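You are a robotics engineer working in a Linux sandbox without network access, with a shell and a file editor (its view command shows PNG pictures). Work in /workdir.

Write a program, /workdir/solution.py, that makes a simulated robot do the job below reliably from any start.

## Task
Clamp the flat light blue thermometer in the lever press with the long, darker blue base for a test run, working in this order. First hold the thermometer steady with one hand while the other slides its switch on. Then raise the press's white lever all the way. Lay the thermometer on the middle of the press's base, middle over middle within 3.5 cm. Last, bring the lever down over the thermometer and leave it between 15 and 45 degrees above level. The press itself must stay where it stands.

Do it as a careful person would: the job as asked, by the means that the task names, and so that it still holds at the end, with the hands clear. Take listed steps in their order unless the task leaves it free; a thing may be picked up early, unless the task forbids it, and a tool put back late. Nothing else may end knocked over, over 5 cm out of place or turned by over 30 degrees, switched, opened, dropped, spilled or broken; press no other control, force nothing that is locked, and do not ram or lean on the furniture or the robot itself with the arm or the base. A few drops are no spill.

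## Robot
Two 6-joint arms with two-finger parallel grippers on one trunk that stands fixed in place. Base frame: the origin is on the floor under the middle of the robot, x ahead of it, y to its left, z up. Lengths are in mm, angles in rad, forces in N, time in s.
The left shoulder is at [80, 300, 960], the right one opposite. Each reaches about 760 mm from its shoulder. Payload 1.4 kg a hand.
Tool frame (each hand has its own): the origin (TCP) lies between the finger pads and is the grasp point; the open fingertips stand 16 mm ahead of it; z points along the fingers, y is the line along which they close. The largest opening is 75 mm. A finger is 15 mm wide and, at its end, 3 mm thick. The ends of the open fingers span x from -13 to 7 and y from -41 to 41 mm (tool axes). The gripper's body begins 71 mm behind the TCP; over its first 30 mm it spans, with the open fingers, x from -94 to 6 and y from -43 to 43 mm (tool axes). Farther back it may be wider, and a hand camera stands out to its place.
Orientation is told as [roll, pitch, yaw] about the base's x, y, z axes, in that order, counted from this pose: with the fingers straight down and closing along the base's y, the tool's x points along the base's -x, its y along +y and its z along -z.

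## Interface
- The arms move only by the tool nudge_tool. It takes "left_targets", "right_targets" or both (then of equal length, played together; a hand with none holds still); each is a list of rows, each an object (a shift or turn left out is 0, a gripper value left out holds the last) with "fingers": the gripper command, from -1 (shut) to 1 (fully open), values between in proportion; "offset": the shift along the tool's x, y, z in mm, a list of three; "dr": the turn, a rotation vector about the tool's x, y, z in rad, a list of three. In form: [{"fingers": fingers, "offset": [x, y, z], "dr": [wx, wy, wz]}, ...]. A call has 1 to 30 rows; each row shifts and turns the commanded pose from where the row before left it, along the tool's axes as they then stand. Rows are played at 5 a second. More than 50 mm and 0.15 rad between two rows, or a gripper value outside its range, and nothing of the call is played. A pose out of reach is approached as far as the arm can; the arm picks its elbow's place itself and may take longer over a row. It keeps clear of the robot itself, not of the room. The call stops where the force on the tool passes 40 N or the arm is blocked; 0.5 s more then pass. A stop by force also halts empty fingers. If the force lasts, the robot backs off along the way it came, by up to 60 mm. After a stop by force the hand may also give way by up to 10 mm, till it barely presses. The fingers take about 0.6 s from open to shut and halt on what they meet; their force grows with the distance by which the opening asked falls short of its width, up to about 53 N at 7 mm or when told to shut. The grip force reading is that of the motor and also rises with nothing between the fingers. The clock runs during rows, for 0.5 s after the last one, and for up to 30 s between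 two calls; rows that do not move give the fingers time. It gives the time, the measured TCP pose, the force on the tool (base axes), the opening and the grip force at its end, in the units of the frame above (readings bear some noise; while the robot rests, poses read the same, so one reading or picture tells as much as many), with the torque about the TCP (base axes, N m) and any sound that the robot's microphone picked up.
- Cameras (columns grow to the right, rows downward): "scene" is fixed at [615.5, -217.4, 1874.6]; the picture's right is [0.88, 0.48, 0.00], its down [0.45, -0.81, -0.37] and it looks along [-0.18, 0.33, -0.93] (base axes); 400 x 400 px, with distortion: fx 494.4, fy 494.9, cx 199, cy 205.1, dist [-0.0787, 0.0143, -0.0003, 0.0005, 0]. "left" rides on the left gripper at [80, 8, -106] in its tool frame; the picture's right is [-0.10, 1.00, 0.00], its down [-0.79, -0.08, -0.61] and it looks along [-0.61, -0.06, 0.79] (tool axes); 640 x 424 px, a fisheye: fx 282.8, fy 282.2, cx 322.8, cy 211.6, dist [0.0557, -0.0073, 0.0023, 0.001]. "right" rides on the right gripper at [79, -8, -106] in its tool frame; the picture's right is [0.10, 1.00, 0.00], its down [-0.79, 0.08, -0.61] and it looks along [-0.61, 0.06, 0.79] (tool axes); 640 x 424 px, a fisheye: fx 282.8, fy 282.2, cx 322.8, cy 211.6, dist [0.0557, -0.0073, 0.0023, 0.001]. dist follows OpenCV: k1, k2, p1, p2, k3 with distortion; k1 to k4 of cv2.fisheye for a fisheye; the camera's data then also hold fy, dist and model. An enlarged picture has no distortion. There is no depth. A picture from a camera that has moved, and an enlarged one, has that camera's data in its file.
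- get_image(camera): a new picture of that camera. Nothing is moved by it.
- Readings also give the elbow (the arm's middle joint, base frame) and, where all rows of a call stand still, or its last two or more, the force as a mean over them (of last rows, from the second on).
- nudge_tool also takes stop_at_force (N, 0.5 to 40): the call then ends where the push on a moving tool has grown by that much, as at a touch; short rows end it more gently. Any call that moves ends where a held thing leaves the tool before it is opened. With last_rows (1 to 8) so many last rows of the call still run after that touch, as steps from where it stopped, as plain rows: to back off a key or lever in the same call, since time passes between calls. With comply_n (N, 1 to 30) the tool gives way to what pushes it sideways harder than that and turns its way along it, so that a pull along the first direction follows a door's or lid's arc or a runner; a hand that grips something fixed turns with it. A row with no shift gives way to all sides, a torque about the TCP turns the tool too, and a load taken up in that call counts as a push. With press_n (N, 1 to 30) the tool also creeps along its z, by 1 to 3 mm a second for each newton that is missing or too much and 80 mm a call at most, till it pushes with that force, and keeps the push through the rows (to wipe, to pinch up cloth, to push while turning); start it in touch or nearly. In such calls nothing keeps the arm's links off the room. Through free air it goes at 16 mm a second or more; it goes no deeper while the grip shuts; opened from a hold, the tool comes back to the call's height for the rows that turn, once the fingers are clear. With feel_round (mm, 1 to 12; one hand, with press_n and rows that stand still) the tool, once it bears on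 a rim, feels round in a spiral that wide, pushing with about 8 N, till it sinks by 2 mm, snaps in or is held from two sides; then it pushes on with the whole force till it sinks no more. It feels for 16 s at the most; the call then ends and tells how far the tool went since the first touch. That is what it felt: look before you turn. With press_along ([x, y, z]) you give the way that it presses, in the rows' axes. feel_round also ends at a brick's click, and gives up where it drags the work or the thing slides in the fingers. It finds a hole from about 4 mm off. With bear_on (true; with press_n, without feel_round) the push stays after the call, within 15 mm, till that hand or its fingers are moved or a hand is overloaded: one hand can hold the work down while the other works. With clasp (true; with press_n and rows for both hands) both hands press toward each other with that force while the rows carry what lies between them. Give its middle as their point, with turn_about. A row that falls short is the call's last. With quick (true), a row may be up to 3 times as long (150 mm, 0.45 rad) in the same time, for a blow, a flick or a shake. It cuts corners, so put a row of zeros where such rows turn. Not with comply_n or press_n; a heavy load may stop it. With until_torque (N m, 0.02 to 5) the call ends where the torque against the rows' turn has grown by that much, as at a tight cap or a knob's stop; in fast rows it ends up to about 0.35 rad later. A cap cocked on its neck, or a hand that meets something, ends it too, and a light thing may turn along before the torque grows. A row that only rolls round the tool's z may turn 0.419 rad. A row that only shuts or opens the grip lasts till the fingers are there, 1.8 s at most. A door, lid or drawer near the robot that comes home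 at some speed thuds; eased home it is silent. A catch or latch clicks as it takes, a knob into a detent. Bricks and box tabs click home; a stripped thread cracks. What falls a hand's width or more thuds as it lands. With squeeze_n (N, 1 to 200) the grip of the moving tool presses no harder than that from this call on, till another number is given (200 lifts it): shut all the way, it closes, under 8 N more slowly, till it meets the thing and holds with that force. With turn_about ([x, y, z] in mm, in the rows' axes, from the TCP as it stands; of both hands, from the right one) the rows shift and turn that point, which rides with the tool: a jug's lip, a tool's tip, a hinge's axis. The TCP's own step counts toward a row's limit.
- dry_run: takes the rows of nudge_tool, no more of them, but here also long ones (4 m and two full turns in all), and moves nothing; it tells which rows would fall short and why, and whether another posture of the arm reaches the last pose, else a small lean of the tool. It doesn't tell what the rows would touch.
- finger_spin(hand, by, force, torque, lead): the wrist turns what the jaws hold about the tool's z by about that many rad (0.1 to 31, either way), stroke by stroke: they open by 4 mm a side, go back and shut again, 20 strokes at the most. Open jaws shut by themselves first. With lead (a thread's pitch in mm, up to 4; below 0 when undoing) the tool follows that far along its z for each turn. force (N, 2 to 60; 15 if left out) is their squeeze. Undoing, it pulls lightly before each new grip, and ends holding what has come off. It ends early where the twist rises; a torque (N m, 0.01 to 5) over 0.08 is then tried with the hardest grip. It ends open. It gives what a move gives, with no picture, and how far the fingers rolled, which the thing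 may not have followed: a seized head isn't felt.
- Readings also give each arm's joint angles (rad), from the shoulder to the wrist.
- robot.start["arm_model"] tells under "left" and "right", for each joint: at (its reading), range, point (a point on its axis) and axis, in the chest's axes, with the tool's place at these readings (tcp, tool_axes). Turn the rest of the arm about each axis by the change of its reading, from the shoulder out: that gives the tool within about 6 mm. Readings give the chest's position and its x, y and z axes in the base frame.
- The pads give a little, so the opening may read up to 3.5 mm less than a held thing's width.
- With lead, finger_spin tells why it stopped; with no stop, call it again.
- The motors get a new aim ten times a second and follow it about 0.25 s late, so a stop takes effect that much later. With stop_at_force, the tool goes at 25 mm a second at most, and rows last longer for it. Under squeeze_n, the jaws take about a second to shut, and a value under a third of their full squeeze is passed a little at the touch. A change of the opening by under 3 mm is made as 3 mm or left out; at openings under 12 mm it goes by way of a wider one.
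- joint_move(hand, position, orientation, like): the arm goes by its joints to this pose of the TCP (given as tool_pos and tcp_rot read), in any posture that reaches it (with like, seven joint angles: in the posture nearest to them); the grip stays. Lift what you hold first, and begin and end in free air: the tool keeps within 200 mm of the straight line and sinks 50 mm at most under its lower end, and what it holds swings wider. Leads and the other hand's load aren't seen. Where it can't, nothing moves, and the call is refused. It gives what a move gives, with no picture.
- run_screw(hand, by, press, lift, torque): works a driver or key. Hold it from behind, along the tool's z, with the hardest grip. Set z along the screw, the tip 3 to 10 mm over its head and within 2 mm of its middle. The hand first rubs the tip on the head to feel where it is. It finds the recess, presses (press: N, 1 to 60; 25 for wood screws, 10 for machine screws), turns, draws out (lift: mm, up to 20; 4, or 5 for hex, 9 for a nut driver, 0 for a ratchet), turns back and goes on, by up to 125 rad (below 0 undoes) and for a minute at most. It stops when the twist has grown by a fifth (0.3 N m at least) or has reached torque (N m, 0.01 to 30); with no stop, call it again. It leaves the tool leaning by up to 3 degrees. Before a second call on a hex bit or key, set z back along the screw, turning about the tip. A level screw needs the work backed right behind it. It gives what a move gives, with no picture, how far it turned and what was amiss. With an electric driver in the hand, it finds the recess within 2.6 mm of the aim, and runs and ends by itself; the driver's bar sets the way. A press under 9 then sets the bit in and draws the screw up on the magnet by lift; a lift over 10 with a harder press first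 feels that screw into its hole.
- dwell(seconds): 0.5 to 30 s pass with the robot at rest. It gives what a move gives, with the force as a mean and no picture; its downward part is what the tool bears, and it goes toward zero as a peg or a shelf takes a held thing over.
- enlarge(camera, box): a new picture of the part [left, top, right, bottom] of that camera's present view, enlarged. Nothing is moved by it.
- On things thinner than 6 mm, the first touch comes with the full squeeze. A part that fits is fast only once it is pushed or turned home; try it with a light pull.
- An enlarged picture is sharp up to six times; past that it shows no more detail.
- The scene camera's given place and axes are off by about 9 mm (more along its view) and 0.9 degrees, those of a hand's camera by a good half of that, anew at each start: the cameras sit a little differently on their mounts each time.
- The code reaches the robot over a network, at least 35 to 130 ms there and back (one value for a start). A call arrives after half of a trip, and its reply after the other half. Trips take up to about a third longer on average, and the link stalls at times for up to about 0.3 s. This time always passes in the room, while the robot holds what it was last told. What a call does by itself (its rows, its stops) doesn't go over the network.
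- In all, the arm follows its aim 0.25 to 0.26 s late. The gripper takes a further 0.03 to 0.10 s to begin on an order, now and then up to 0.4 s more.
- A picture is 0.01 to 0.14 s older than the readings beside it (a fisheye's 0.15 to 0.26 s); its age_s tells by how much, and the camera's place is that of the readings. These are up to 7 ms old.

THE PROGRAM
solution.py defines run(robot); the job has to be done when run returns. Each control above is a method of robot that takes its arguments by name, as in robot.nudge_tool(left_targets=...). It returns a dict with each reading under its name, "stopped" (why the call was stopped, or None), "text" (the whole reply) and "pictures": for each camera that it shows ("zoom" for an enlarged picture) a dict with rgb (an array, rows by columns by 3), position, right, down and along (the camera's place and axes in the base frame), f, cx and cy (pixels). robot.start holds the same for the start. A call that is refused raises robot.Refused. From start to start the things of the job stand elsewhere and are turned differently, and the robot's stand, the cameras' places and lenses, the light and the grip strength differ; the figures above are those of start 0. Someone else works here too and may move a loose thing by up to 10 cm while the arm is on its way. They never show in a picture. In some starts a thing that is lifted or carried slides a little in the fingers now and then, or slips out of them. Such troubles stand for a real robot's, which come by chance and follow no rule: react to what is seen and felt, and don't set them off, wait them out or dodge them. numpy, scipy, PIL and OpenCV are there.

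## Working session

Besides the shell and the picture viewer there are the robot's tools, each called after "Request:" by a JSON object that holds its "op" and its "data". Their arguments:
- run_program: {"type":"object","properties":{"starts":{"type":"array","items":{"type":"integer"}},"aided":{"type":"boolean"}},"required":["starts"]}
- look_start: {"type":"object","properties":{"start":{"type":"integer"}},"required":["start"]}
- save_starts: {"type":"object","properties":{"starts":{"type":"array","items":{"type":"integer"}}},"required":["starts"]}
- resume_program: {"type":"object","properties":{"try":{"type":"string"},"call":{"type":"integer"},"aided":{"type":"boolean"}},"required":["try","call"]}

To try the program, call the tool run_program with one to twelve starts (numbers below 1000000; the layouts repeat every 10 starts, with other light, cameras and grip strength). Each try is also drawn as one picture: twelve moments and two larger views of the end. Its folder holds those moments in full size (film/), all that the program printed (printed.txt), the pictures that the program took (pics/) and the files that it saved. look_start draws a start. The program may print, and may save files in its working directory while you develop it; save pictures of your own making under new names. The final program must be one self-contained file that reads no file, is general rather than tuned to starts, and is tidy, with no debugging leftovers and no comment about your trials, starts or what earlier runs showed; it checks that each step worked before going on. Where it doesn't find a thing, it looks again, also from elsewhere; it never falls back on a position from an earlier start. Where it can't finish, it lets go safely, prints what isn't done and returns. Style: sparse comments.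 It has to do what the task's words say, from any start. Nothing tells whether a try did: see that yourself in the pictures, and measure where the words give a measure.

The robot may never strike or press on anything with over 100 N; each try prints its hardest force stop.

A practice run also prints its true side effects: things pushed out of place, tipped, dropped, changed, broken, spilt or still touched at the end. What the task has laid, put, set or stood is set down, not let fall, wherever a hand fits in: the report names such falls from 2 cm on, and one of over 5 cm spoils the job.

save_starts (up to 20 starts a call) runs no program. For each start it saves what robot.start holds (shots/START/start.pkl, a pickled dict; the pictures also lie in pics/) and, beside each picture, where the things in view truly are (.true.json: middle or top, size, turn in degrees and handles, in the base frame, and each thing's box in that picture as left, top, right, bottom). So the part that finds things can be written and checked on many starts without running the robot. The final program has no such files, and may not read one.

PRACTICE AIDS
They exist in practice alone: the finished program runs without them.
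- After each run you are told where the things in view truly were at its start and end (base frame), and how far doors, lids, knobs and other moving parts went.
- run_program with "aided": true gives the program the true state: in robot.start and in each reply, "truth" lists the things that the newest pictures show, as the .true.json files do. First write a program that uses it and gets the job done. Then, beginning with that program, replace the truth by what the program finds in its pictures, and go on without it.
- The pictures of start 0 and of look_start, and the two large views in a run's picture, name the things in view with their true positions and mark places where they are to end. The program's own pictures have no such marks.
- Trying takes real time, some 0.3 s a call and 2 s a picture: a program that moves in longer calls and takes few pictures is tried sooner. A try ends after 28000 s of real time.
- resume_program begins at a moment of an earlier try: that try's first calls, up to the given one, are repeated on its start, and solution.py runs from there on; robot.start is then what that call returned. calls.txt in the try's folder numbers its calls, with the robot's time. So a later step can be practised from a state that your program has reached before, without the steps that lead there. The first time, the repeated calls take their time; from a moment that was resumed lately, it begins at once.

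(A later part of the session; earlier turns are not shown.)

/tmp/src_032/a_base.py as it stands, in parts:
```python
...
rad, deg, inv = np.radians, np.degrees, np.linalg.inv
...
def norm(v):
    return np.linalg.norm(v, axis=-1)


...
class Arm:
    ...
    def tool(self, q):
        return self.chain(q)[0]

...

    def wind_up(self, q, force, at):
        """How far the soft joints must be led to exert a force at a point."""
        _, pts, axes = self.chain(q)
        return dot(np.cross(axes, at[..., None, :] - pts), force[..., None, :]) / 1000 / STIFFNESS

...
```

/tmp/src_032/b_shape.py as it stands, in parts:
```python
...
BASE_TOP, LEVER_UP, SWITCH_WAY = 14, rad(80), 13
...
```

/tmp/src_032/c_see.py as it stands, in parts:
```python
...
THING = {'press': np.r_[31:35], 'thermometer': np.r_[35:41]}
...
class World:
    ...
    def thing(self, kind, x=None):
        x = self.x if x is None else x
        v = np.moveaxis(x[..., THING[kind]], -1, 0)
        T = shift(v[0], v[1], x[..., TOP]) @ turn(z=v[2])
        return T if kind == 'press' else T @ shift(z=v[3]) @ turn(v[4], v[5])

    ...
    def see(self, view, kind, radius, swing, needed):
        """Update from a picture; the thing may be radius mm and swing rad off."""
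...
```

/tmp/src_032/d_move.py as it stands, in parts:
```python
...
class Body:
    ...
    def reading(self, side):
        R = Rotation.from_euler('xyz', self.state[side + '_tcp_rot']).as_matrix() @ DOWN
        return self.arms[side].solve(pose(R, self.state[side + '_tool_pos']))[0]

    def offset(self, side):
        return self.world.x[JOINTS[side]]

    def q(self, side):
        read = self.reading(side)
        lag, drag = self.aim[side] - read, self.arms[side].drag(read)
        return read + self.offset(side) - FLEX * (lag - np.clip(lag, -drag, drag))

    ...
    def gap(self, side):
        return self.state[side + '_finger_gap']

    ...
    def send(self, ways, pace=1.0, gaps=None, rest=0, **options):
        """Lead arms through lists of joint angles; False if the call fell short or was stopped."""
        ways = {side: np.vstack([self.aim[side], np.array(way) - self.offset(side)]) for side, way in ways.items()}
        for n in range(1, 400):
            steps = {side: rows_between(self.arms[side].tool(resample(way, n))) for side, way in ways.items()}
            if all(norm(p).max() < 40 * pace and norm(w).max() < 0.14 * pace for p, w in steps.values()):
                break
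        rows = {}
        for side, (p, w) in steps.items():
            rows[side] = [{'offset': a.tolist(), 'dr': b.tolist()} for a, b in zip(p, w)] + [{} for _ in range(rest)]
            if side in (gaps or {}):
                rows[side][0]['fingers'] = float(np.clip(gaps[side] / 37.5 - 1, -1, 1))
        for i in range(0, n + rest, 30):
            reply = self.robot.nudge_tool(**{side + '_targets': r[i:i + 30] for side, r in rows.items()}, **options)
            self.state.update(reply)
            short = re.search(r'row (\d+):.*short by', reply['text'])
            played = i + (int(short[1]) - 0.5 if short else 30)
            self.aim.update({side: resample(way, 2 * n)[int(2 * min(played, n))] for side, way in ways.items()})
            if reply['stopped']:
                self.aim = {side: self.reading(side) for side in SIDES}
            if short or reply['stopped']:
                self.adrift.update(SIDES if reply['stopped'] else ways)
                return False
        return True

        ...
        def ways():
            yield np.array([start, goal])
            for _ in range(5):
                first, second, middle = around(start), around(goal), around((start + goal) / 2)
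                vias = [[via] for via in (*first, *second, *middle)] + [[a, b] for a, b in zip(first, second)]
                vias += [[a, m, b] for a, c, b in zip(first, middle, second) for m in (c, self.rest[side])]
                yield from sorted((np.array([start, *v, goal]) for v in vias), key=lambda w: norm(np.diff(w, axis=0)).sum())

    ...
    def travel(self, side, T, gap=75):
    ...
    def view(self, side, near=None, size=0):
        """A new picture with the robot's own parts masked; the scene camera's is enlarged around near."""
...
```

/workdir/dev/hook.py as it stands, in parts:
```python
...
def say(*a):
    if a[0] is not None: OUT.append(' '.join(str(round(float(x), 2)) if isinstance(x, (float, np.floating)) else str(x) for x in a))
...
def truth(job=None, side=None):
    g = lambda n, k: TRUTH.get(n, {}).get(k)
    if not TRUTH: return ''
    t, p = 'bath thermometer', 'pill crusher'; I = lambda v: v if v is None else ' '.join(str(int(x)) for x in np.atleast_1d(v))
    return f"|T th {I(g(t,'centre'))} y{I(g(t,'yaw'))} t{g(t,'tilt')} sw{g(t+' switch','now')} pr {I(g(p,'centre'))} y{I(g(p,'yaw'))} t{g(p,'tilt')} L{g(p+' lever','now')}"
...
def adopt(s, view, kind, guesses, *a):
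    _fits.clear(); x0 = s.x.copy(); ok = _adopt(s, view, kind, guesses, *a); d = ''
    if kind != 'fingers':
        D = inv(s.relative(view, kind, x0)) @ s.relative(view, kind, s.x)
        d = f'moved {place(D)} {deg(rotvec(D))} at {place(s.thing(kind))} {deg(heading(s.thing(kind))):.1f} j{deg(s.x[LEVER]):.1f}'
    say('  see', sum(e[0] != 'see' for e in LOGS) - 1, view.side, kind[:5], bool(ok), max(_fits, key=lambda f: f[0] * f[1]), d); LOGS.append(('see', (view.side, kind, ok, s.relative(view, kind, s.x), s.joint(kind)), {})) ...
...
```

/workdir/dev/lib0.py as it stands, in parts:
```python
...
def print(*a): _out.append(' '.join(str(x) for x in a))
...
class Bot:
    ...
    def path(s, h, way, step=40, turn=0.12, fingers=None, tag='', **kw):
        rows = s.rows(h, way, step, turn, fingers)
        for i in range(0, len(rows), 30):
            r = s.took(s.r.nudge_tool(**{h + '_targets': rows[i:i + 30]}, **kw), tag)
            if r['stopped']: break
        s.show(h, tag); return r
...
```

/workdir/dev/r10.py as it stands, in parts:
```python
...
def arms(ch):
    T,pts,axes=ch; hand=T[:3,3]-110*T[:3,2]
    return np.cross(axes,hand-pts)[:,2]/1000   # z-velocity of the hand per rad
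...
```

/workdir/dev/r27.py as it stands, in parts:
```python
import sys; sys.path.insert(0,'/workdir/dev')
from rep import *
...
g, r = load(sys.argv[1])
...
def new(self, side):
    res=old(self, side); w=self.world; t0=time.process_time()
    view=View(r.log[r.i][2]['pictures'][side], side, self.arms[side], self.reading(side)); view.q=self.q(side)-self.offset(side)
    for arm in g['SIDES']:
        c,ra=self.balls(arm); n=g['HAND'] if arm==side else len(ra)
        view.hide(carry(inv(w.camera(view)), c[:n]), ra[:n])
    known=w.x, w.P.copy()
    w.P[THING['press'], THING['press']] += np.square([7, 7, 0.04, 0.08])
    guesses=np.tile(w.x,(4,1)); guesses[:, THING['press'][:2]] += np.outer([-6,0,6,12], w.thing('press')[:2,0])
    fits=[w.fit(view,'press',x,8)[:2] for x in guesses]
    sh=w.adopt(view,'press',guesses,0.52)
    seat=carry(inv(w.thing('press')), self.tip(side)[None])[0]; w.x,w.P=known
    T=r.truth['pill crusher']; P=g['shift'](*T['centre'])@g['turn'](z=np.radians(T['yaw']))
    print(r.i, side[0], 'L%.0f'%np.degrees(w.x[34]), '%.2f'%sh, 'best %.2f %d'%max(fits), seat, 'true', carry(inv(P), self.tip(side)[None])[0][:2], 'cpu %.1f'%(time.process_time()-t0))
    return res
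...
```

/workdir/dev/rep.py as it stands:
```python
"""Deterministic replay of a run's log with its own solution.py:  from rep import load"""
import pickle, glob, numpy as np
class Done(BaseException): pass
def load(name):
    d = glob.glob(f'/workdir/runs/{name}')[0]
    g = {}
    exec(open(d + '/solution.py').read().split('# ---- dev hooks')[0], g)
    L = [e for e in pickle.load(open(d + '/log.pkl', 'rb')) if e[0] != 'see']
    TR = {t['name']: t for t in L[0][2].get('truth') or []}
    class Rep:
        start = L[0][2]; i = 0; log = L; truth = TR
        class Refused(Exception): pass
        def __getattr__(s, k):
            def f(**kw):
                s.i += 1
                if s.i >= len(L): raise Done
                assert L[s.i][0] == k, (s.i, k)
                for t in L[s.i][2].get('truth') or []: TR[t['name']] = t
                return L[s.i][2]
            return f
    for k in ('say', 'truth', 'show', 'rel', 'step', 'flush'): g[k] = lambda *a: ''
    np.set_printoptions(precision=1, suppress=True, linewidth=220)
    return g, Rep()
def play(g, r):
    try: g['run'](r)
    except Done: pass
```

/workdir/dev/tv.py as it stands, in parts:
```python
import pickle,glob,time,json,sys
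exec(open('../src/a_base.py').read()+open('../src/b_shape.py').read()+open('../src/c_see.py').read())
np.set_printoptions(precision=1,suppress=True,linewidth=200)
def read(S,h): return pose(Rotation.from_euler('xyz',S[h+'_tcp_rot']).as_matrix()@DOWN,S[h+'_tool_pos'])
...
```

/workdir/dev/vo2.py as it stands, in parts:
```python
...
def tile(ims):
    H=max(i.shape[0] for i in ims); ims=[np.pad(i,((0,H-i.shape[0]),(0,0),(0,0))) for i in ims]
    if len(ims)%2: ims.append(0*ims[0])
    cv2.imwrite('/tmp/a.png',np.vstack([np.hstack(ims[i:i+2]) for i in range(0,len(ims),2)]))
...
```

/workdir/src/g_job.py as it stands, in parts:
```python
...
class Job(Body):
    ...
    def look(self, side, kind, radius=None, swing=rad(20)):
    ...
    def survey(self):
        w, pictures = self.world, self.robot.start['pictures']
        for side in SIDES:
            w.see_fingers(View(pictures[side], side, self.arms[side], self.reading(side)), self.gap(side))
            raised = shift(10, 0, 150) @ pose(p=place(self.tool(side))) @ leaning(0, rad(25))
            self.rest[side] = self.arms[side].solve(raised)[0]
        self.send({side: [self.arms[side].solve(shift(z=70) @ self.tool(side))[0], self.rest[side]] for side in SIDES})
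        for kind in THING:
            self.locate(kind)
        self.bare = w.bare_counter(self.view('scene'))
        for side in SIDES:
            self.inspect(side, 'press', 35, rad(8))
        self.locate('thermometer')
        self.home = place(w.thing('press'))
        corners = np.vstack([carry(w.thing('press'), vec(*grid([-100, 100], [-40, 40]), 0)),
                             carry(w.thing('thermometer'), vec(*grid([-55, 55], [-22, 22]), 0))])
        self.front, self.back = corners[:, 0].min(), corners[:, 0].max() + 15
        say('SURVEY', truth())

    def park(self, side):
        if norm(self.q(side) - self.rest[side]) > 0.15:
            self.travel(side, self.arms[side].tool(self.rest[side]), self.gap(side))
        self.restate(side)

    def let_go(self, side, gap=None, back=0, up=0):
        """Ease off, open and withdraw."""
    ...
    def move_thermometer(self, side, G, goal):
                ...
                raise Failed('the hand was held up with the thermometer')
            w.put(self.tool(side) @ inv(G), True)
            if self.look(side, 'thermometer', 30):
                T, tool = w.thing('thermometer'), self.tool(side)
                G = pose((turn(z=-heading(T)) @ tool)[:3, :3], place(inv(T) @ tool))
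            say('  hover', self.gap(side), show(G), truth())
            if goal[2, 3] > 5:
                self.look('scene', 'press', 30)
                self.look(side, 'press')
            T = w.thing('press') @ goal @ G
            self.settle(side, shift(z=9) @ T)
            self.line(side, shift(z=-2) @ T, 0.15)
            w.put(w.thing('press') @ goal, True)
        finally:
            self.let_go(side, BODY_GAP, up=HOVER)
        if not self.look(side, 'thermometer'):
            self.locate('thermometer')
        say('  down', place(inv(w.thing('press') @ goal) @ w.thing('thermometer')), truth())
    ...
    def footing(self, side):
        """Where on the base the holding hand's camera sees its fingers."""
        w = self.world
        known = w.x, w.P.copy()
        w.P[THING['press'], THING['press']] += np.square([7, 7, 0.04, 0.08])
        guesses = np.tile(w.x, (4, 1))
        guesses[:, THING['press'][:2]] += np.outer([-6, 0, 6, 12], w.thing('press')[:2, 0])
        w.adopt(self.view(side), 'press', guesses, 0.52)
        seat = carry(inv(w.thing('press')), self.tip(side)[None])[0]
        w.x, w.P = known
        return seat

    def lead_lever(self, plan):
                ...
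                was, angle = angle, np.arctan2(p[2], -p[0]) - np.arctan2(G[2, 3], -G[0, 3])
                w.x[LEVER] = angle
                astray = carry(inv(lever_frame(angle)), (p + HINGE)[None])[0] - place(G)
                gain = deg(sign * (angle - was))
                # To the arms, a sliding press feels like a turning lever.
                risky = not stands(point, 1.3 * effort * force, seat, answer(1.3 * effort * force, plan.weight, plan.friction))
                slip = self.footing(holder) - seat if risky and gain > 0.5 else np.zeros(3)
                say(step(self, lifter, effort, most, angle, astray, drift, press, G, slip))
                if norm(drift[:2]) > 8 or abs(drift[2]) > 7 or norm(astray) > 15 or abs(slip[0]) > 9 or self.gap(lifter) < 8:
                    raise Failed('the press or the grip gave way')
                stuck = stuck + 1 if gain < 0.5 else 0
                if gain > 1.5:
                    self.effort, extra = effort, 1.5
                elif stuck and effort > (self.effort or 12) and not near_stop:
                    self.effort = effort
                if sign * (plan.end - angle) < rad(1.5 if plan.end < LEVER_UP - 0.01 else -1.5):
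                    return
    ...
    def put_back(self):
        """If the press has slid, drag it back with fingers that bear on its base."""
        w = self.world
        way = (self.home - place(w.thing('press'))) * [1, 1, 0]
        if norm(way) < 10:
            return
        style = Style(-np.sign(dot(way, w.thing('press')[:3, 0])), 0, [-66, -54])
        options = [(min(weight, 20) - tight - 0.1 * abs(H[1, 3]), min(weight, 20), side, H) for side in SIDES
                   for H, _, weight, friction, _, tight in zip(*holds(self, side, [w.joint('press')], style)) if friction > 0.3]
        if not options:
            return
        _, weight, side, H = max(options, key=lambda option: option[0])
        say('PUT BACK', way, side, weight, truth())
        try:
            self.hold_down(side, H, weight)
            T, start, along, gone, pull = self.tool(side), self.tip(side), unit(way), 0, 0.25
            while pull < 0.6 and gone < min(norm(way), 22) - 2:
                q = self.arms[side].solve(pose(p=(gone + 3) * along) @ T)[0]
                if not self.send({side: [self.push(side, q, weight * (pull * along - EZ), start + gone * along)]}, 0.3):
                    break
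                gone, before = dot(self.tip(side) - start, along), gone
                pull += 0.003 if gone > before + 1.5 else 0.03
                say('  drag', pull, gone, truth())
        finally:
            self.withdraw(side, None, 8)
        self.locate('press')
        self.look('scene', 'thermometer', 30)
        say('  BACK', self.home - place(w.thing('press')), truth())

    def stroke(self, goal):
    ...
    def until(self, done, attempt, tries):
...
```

```bash
cd /workdir && python - <<'EOF'
s=open('dev/r27.py').read()
a=s.index("    guesses=np.tile"); b=s.index("    seat=carry")
s=s[:a]+"""    po=dict(w.postures); J=g['JOINTS'][side]; w.P[J,J]+=float(sys.argv[2])*g['ARM_DRIFT']**2; rec=[]; ad=w.adopt
    w.adopt=lambda *a: rec.append(ad(*a)) or rec[-1]
    w.see(view,'press',15,np.radians(4),0.52); del w.adopt; w.postures=po; sh=rec[0]; fits=[(0,0)]
"""+s[b:]
s=s.replace("'best %.2f %d'%max(fits), ","")
open('dev/r28.py','w').write(s)
EOF
nproc; for k in 0 4; do for s in 265 262; do OMP_NUM_THREADS=1 timeout 570 python dev/r28.py 033_start$s $k > /tmp/b${s}_$k.txt 2>&1 & done; done; wait; for s in 265 262; do paste <(cut -c1-75 /tmp/b${s}_0.txt) <(cut -d' ' -f4- /tmp/b${s}_4.txt | sed 's/true.*//') | tail -n +9; done
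```

```text
2
100 r L23 0.74 [-40.2   4.9  14. ] true [-45.2  -3.3] cpu 1.0	0.73 [-40.2   5.1  14.2] 
102 r L25 0.73 [-40.2   4.9  14. ] true [-44.4  -3.7] cpu 1.0	0.72 [-39.9   5.1  14.2] 
104 r L30 0.82 [-40.    4.1  12.9] true [-45.   -3.6] cpu 1.0	0.82 [-40.    4.1  12.9] 
106 r L35 0.84 [-40.4   3.6  12.6] true [-45.1  -3.4] cpu 1.1	0.86 [-40.4   3.5  12.6] 
108 r L39 0.88 [-40.2   3.9  12.9] true [-45.   -3.2] cpu 1.1	0.88 [-40.2   3.9  12.9] 
110 r L42 0.85 [-40.3   4.   12.8] true [-44.9  -2.9] cpu 1.1	0.83 [-40.2   4.   12.9] 
143 r L43 0.92 [-68.5  12.7  12. ] true [-76.9   2.3] cpu 0.9	0.92 [-67.5  12.6  11.8] 
152 r L44 0.90 [-68.7  12.4  11.6] true [-78.7   2.4] cpu 1.0	0.92 [-68.8  12.4  11.6] 
154 r L47 0.91 [-68.8  12.5  11.4] true [-78.6   3.7] cpu 1.0	0.97 [-68.8  12.4  11.4] 
156 r L52 0.97 [-68.9  12.7  11.8] true [-78.2   3.8] cpu 1.0	0.99 [-68.9  12.6  11.7] 
158 r L57 0.97 [-70.1  12.4  11.5] true [-78.3   3.5] cpu 1.0	0.94 [-69.8  12.4  11.5] 
160 r L61 0.97 [-69.4  12.6  11.7] true [-78.6   3.6] cpu 1.0	0.99 [-69.2  12.6  11.7] 
162 r L64 0.97 [-69.4  12.7  11.6] true [-79.4   5. ] cpu 1.0	0.97 [-69.3  12.7  11.6] 
164 r L69 0.99 [-70.1  13.3  12. ] true [-83.7   4.2] cpu 0.9	0.97 [-70.1  13.2  12.1] 
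166 r L71 1.00 [-70.1  13.7  11.9] true [-84.6   4.8] cpu 0.9	0.99 [-70.2  13.7  11.9] 
191 r L70 0.74 [-75.1  20.5  13.3] true [-81.4  11.7] cpu 1.1	0.74 [-75.1  20.6  13.3] 
195 r L71 0.78 [-76.5  20.5  13.3] true [-84.3  13.6] cpu 1.1	0.77 [-76.5  20.5  13.4] 
197 r L71 0.80 [-77.3  20.4  13.4] true [-85.1  13.5] cpu 1.0	0.76 [-77.3  20.5  13.4] 
199 r L73 0.82 [-81.9  21.3  13.6] true [-90.3  13.7] cpu 1.0	0.80 [-81.9  21.4  13.7] 
201 r L76 0.81 [-84.   21.3  13.4] true [-92.   14.4] cpu 0.9	0.81 [-84.1  21.6  13.6] 
203 r L80 0.78 [-87.5  21.9  13.4] true [-95.6  13.9] cpu 1.0	0.78 [-87.6  22.3  13.8] 
205 r L81 0.79 [-87.7  21.8  13.2] true [-95.7  13.8] cpu 1.0	0.79 [-87.8  22.   13.5] 
207 r L82 0.78 [-88.9  22.   13.3] true [-96.3  14.2] cpu 1.0	0.80 [-89.   22.3  13.7] 
253 r L77 0.70 [-74.4  20.2  13.3] true [-84.   13.2] cpu 1.0	0.75 [-74.4  20.4  13.5] 
258 r L79 0.74 [-76.6  20.5  13.3] true [-86.8  13.8] cpu 1.1	0.72 [-76.6  20.6  13.4] 
261 r L82 0.77 [-83.9  21.8  13.5] true [-93.9  15.4] cpu 1.1	0.79 [-83.9  22.   13.6] 
329 r L79 0.91 [-57.4  20.8  13.7] true [-70.8  13. ] cpu 1.1	0.89 [-57.4  20.8  13.7] 
387 r L50 0.91 [-59.  14.  14.] true [-73.2   6.7] cpu 0.9	0.89 [-59.1  13.9  13.9] 
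55 r L27 0.82 [-52.8   6.   13.1] true [-46.7   2.9] cpu 0.9	0.81 [-52.8   5.9  13. ] 
57 r L29 0.78 [-52.9   5.8  13.5] true [-47.6   2.6] cpu 1.1	0.79 [-53.    5.8  13.4] 
87 r L28 0.74 [-55.9   6.5  13.3] true [-47.1   4.2] cpu 1.1	0.75 [-55.5   6.7  13.5] 
93 r L29 0.70 [-55.8   6.7  13.3] true [-50.    5.7] cpu 1.1	0.70 [-56.7   7.   13.5] 
95 r L32 0.74 [-56.5   6.4  13.4] true [-49.8   5. ] cpu 1.1	0.74 [-55.9   6.7  13.6] 
97 r L35 0.70 [-56.2   6.5  13.3] true [-49.9   5. ] cpu 1.1	0.70 [-55.9   6.6  13.4] 
99 r L38 0.81 [-81.3   5.7  12.9] true [-49.8   4.6] cpu 1.1	0.79 [-57.9   7.3  14.4] 
128 r L36 0.94 [-66.2  12.1  13.7] true [-56.4  10.7] cpu 1.0	0.89 [-66.1  12.   13.7] 
134 r L38 0.91 [-66.2  12.2  13.4] true [-58.2  11.8] cpu 1.1	0.93 [-66.3  12.1  13.1] 
136 r L40 0.94 [-66.1  12.3  13.5] true [-58.2  12.1] cpu 1.1	0.94 [-66.1  12.2  13.4] 
138 r L43 0.93 [-65.9  12.2  13.6] true [-58.3  11. ] cpu 0.9	0.96 [-66.   12.2  13.5] 
140 r L48 0.95 [-66.   12.1  13.6] true [-58.2  10.6] cpu 0.9	0.85 [-66.   12.1  13.5] 
142 r L53 0.97 [-66.   12.1  13.6] true [-58.1  10.6] cpu 0.8	0.97 [-66.1  12.1  13.6] 
144 r L57 0.97 [-66.   12.1  13.6] true [-58.6  11.3] cpu 0.9	0.98 [-66.2  12.1  13.5] 
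146 r L61 1.00 [-66.   12.2  13.6] true [-58.9  11. ] cpu 0.9	1.00 [-66.1  12.2  13.5] 
148 r L64 0.95 [-66.1  12.1  13.5] true [-58.6  12.6] cpu 1.0	0.97 [-66.2  12.1  13.5] 
150 r L68 0.97 [-66.4  12.3  13.6] true [-59.3  11. ] cpu 1.1	0.97 [-66.3  12.3  13.6] 
152 r L71 0.95 [-66.9  12.5  13.7] true [-59.8  11.8] cpu 1.0	0.97 [-67.   12.5  13.6] 
154 r L74 1.00 [-67.1  12.5  13.6] true [-59.7  11.9] cpu 1.1	1.00 [-67.1  12.5  13.6] 
156 r L78 0.98 [-68.3  12.2  13.6] true [-60.3  11. ] cpu 1.0	0.98 [-68.3  12.2  13.6] 
158 r L80 0.95 [-67.9  12.3  13.4] true [-60.8  11.6] cpu 1.0	0.98 [-67.9  12.3  13.3] 
160 r L81 0.97 [-68.1  12.4  13.3] true [-61.6  11. ] cpu 1.1	0.97 [-68.1  12.4  13.3] 
162 r L82 0.97 [-68.2  12.5  13.4] true [-61.4  11. ] cpu 1.1	0.97 [-68.2  12.4  13.3] 
227 r L78 0.88 [-57.1  20.9  13.9] true [-46.9  20.8] cpu 1.2	0.89 [-57.4  20.6  13.7] 
269 r L61 0.92 [-57.9  22.3  12.4] true [-48.3  22.8] cpu 1.0	0.92 [-57.9  22.3  12.4] 
```

```bash
cd /workdir && python - <<'EOF'
import sys
sys.path.insert(0,'/workdir/dev'); from sub import sub
sub('g_job.py', '''        guesses = np.tile(w.x, (4, 1))
        guesses[:, THING['press'][:2]] += np.outer([-6, 0, 6, 12], w.thing('press')[:2, 0])
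        w.adopt(self.view(side), 'press', guesses, 0.52)
''', '''        self.look(side, 'press')
''',
"        known = w.x, w.P.copy()\n        w.P[THING['press'], THING['press']] += np.square([7, 7, 0.04, 0.08])", "        known = w.x.copy(), w.P.copy()\n        w.P[THING['press'], THING['press']] += np.square([7, 7, 0.04, 0.08])",
"or abs(slip[0]) > 9 or", "or 9 < abs(slip[0]) < 21 or",
"            self.travel(side, self.arms[side].tool(self.rest[side]), self.gap(side))\n", """            self.travel(side, self.arms[side].tool(self.rest[side]), self.gap(side))
        if np.abs(self.aim[side] - self.reading(side)).max() > rad(1):
            self.adrift.add(side)
""",
"gone < min(norm(way), 22) - 2:", "gone < min(norm(way), 24) - 4:")
sub('d_move.py',
"        ways = {side: np.vstack([self.aim[side], np.array(way) - self.offset(side)]) for side, way in ways.items()}\n",
"        ways = {side: np.vstack([self.aim[side], self.arms[side].limited(way - self.offset(side))]) for side, way in ways.items()}\n",
"side, self.arms[side], self.reading(side))\n        elif near is None:", "side, self.arms[side], self.reading(side))\n            view.q = self.q(side) - self.offset(side)\n        elif near is None:")
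sub('a_base.py', "    def wind_up(self, q, force, at):", "    def limited(self, q):\n        return np.clip(q, self.low + 0.02, self.high - 0.02)\n\n    def wind_up(self, q, force, at):")
EOF
grep -n "limited" src/*.py; OMP_NUM_THREADS=1 python - <<'EOF'
import numpy as np
print(([np.zeros(6),np.ones(6)] - np.ones(6)).shape)
EOF
cat > dev/x5.py <<'EOF'


def run(robot):
    job = Job(robot)
    try:
        job.survey()
        job.until(job.is_raised, lambda: job.stroke(LEVER_UP), 10)
        job.until(job.is_lowered, lambda: job.stroke(rad(32)), 6)
    except Failed as failure:
        print('Not done', failure)
    say('FINAL', truth())
EOF
sh dev/mk.sh; cp -r src /tmp/src_034
```

```text
src/a_base.py:157:    def limited(self, q):
src/d_move.py:54:        ways = {side: np.vstack([self.aim[side], self.arms[side].limited(way - self.offset(side))]) for side, way in ways.items()}
(2, 6)
```

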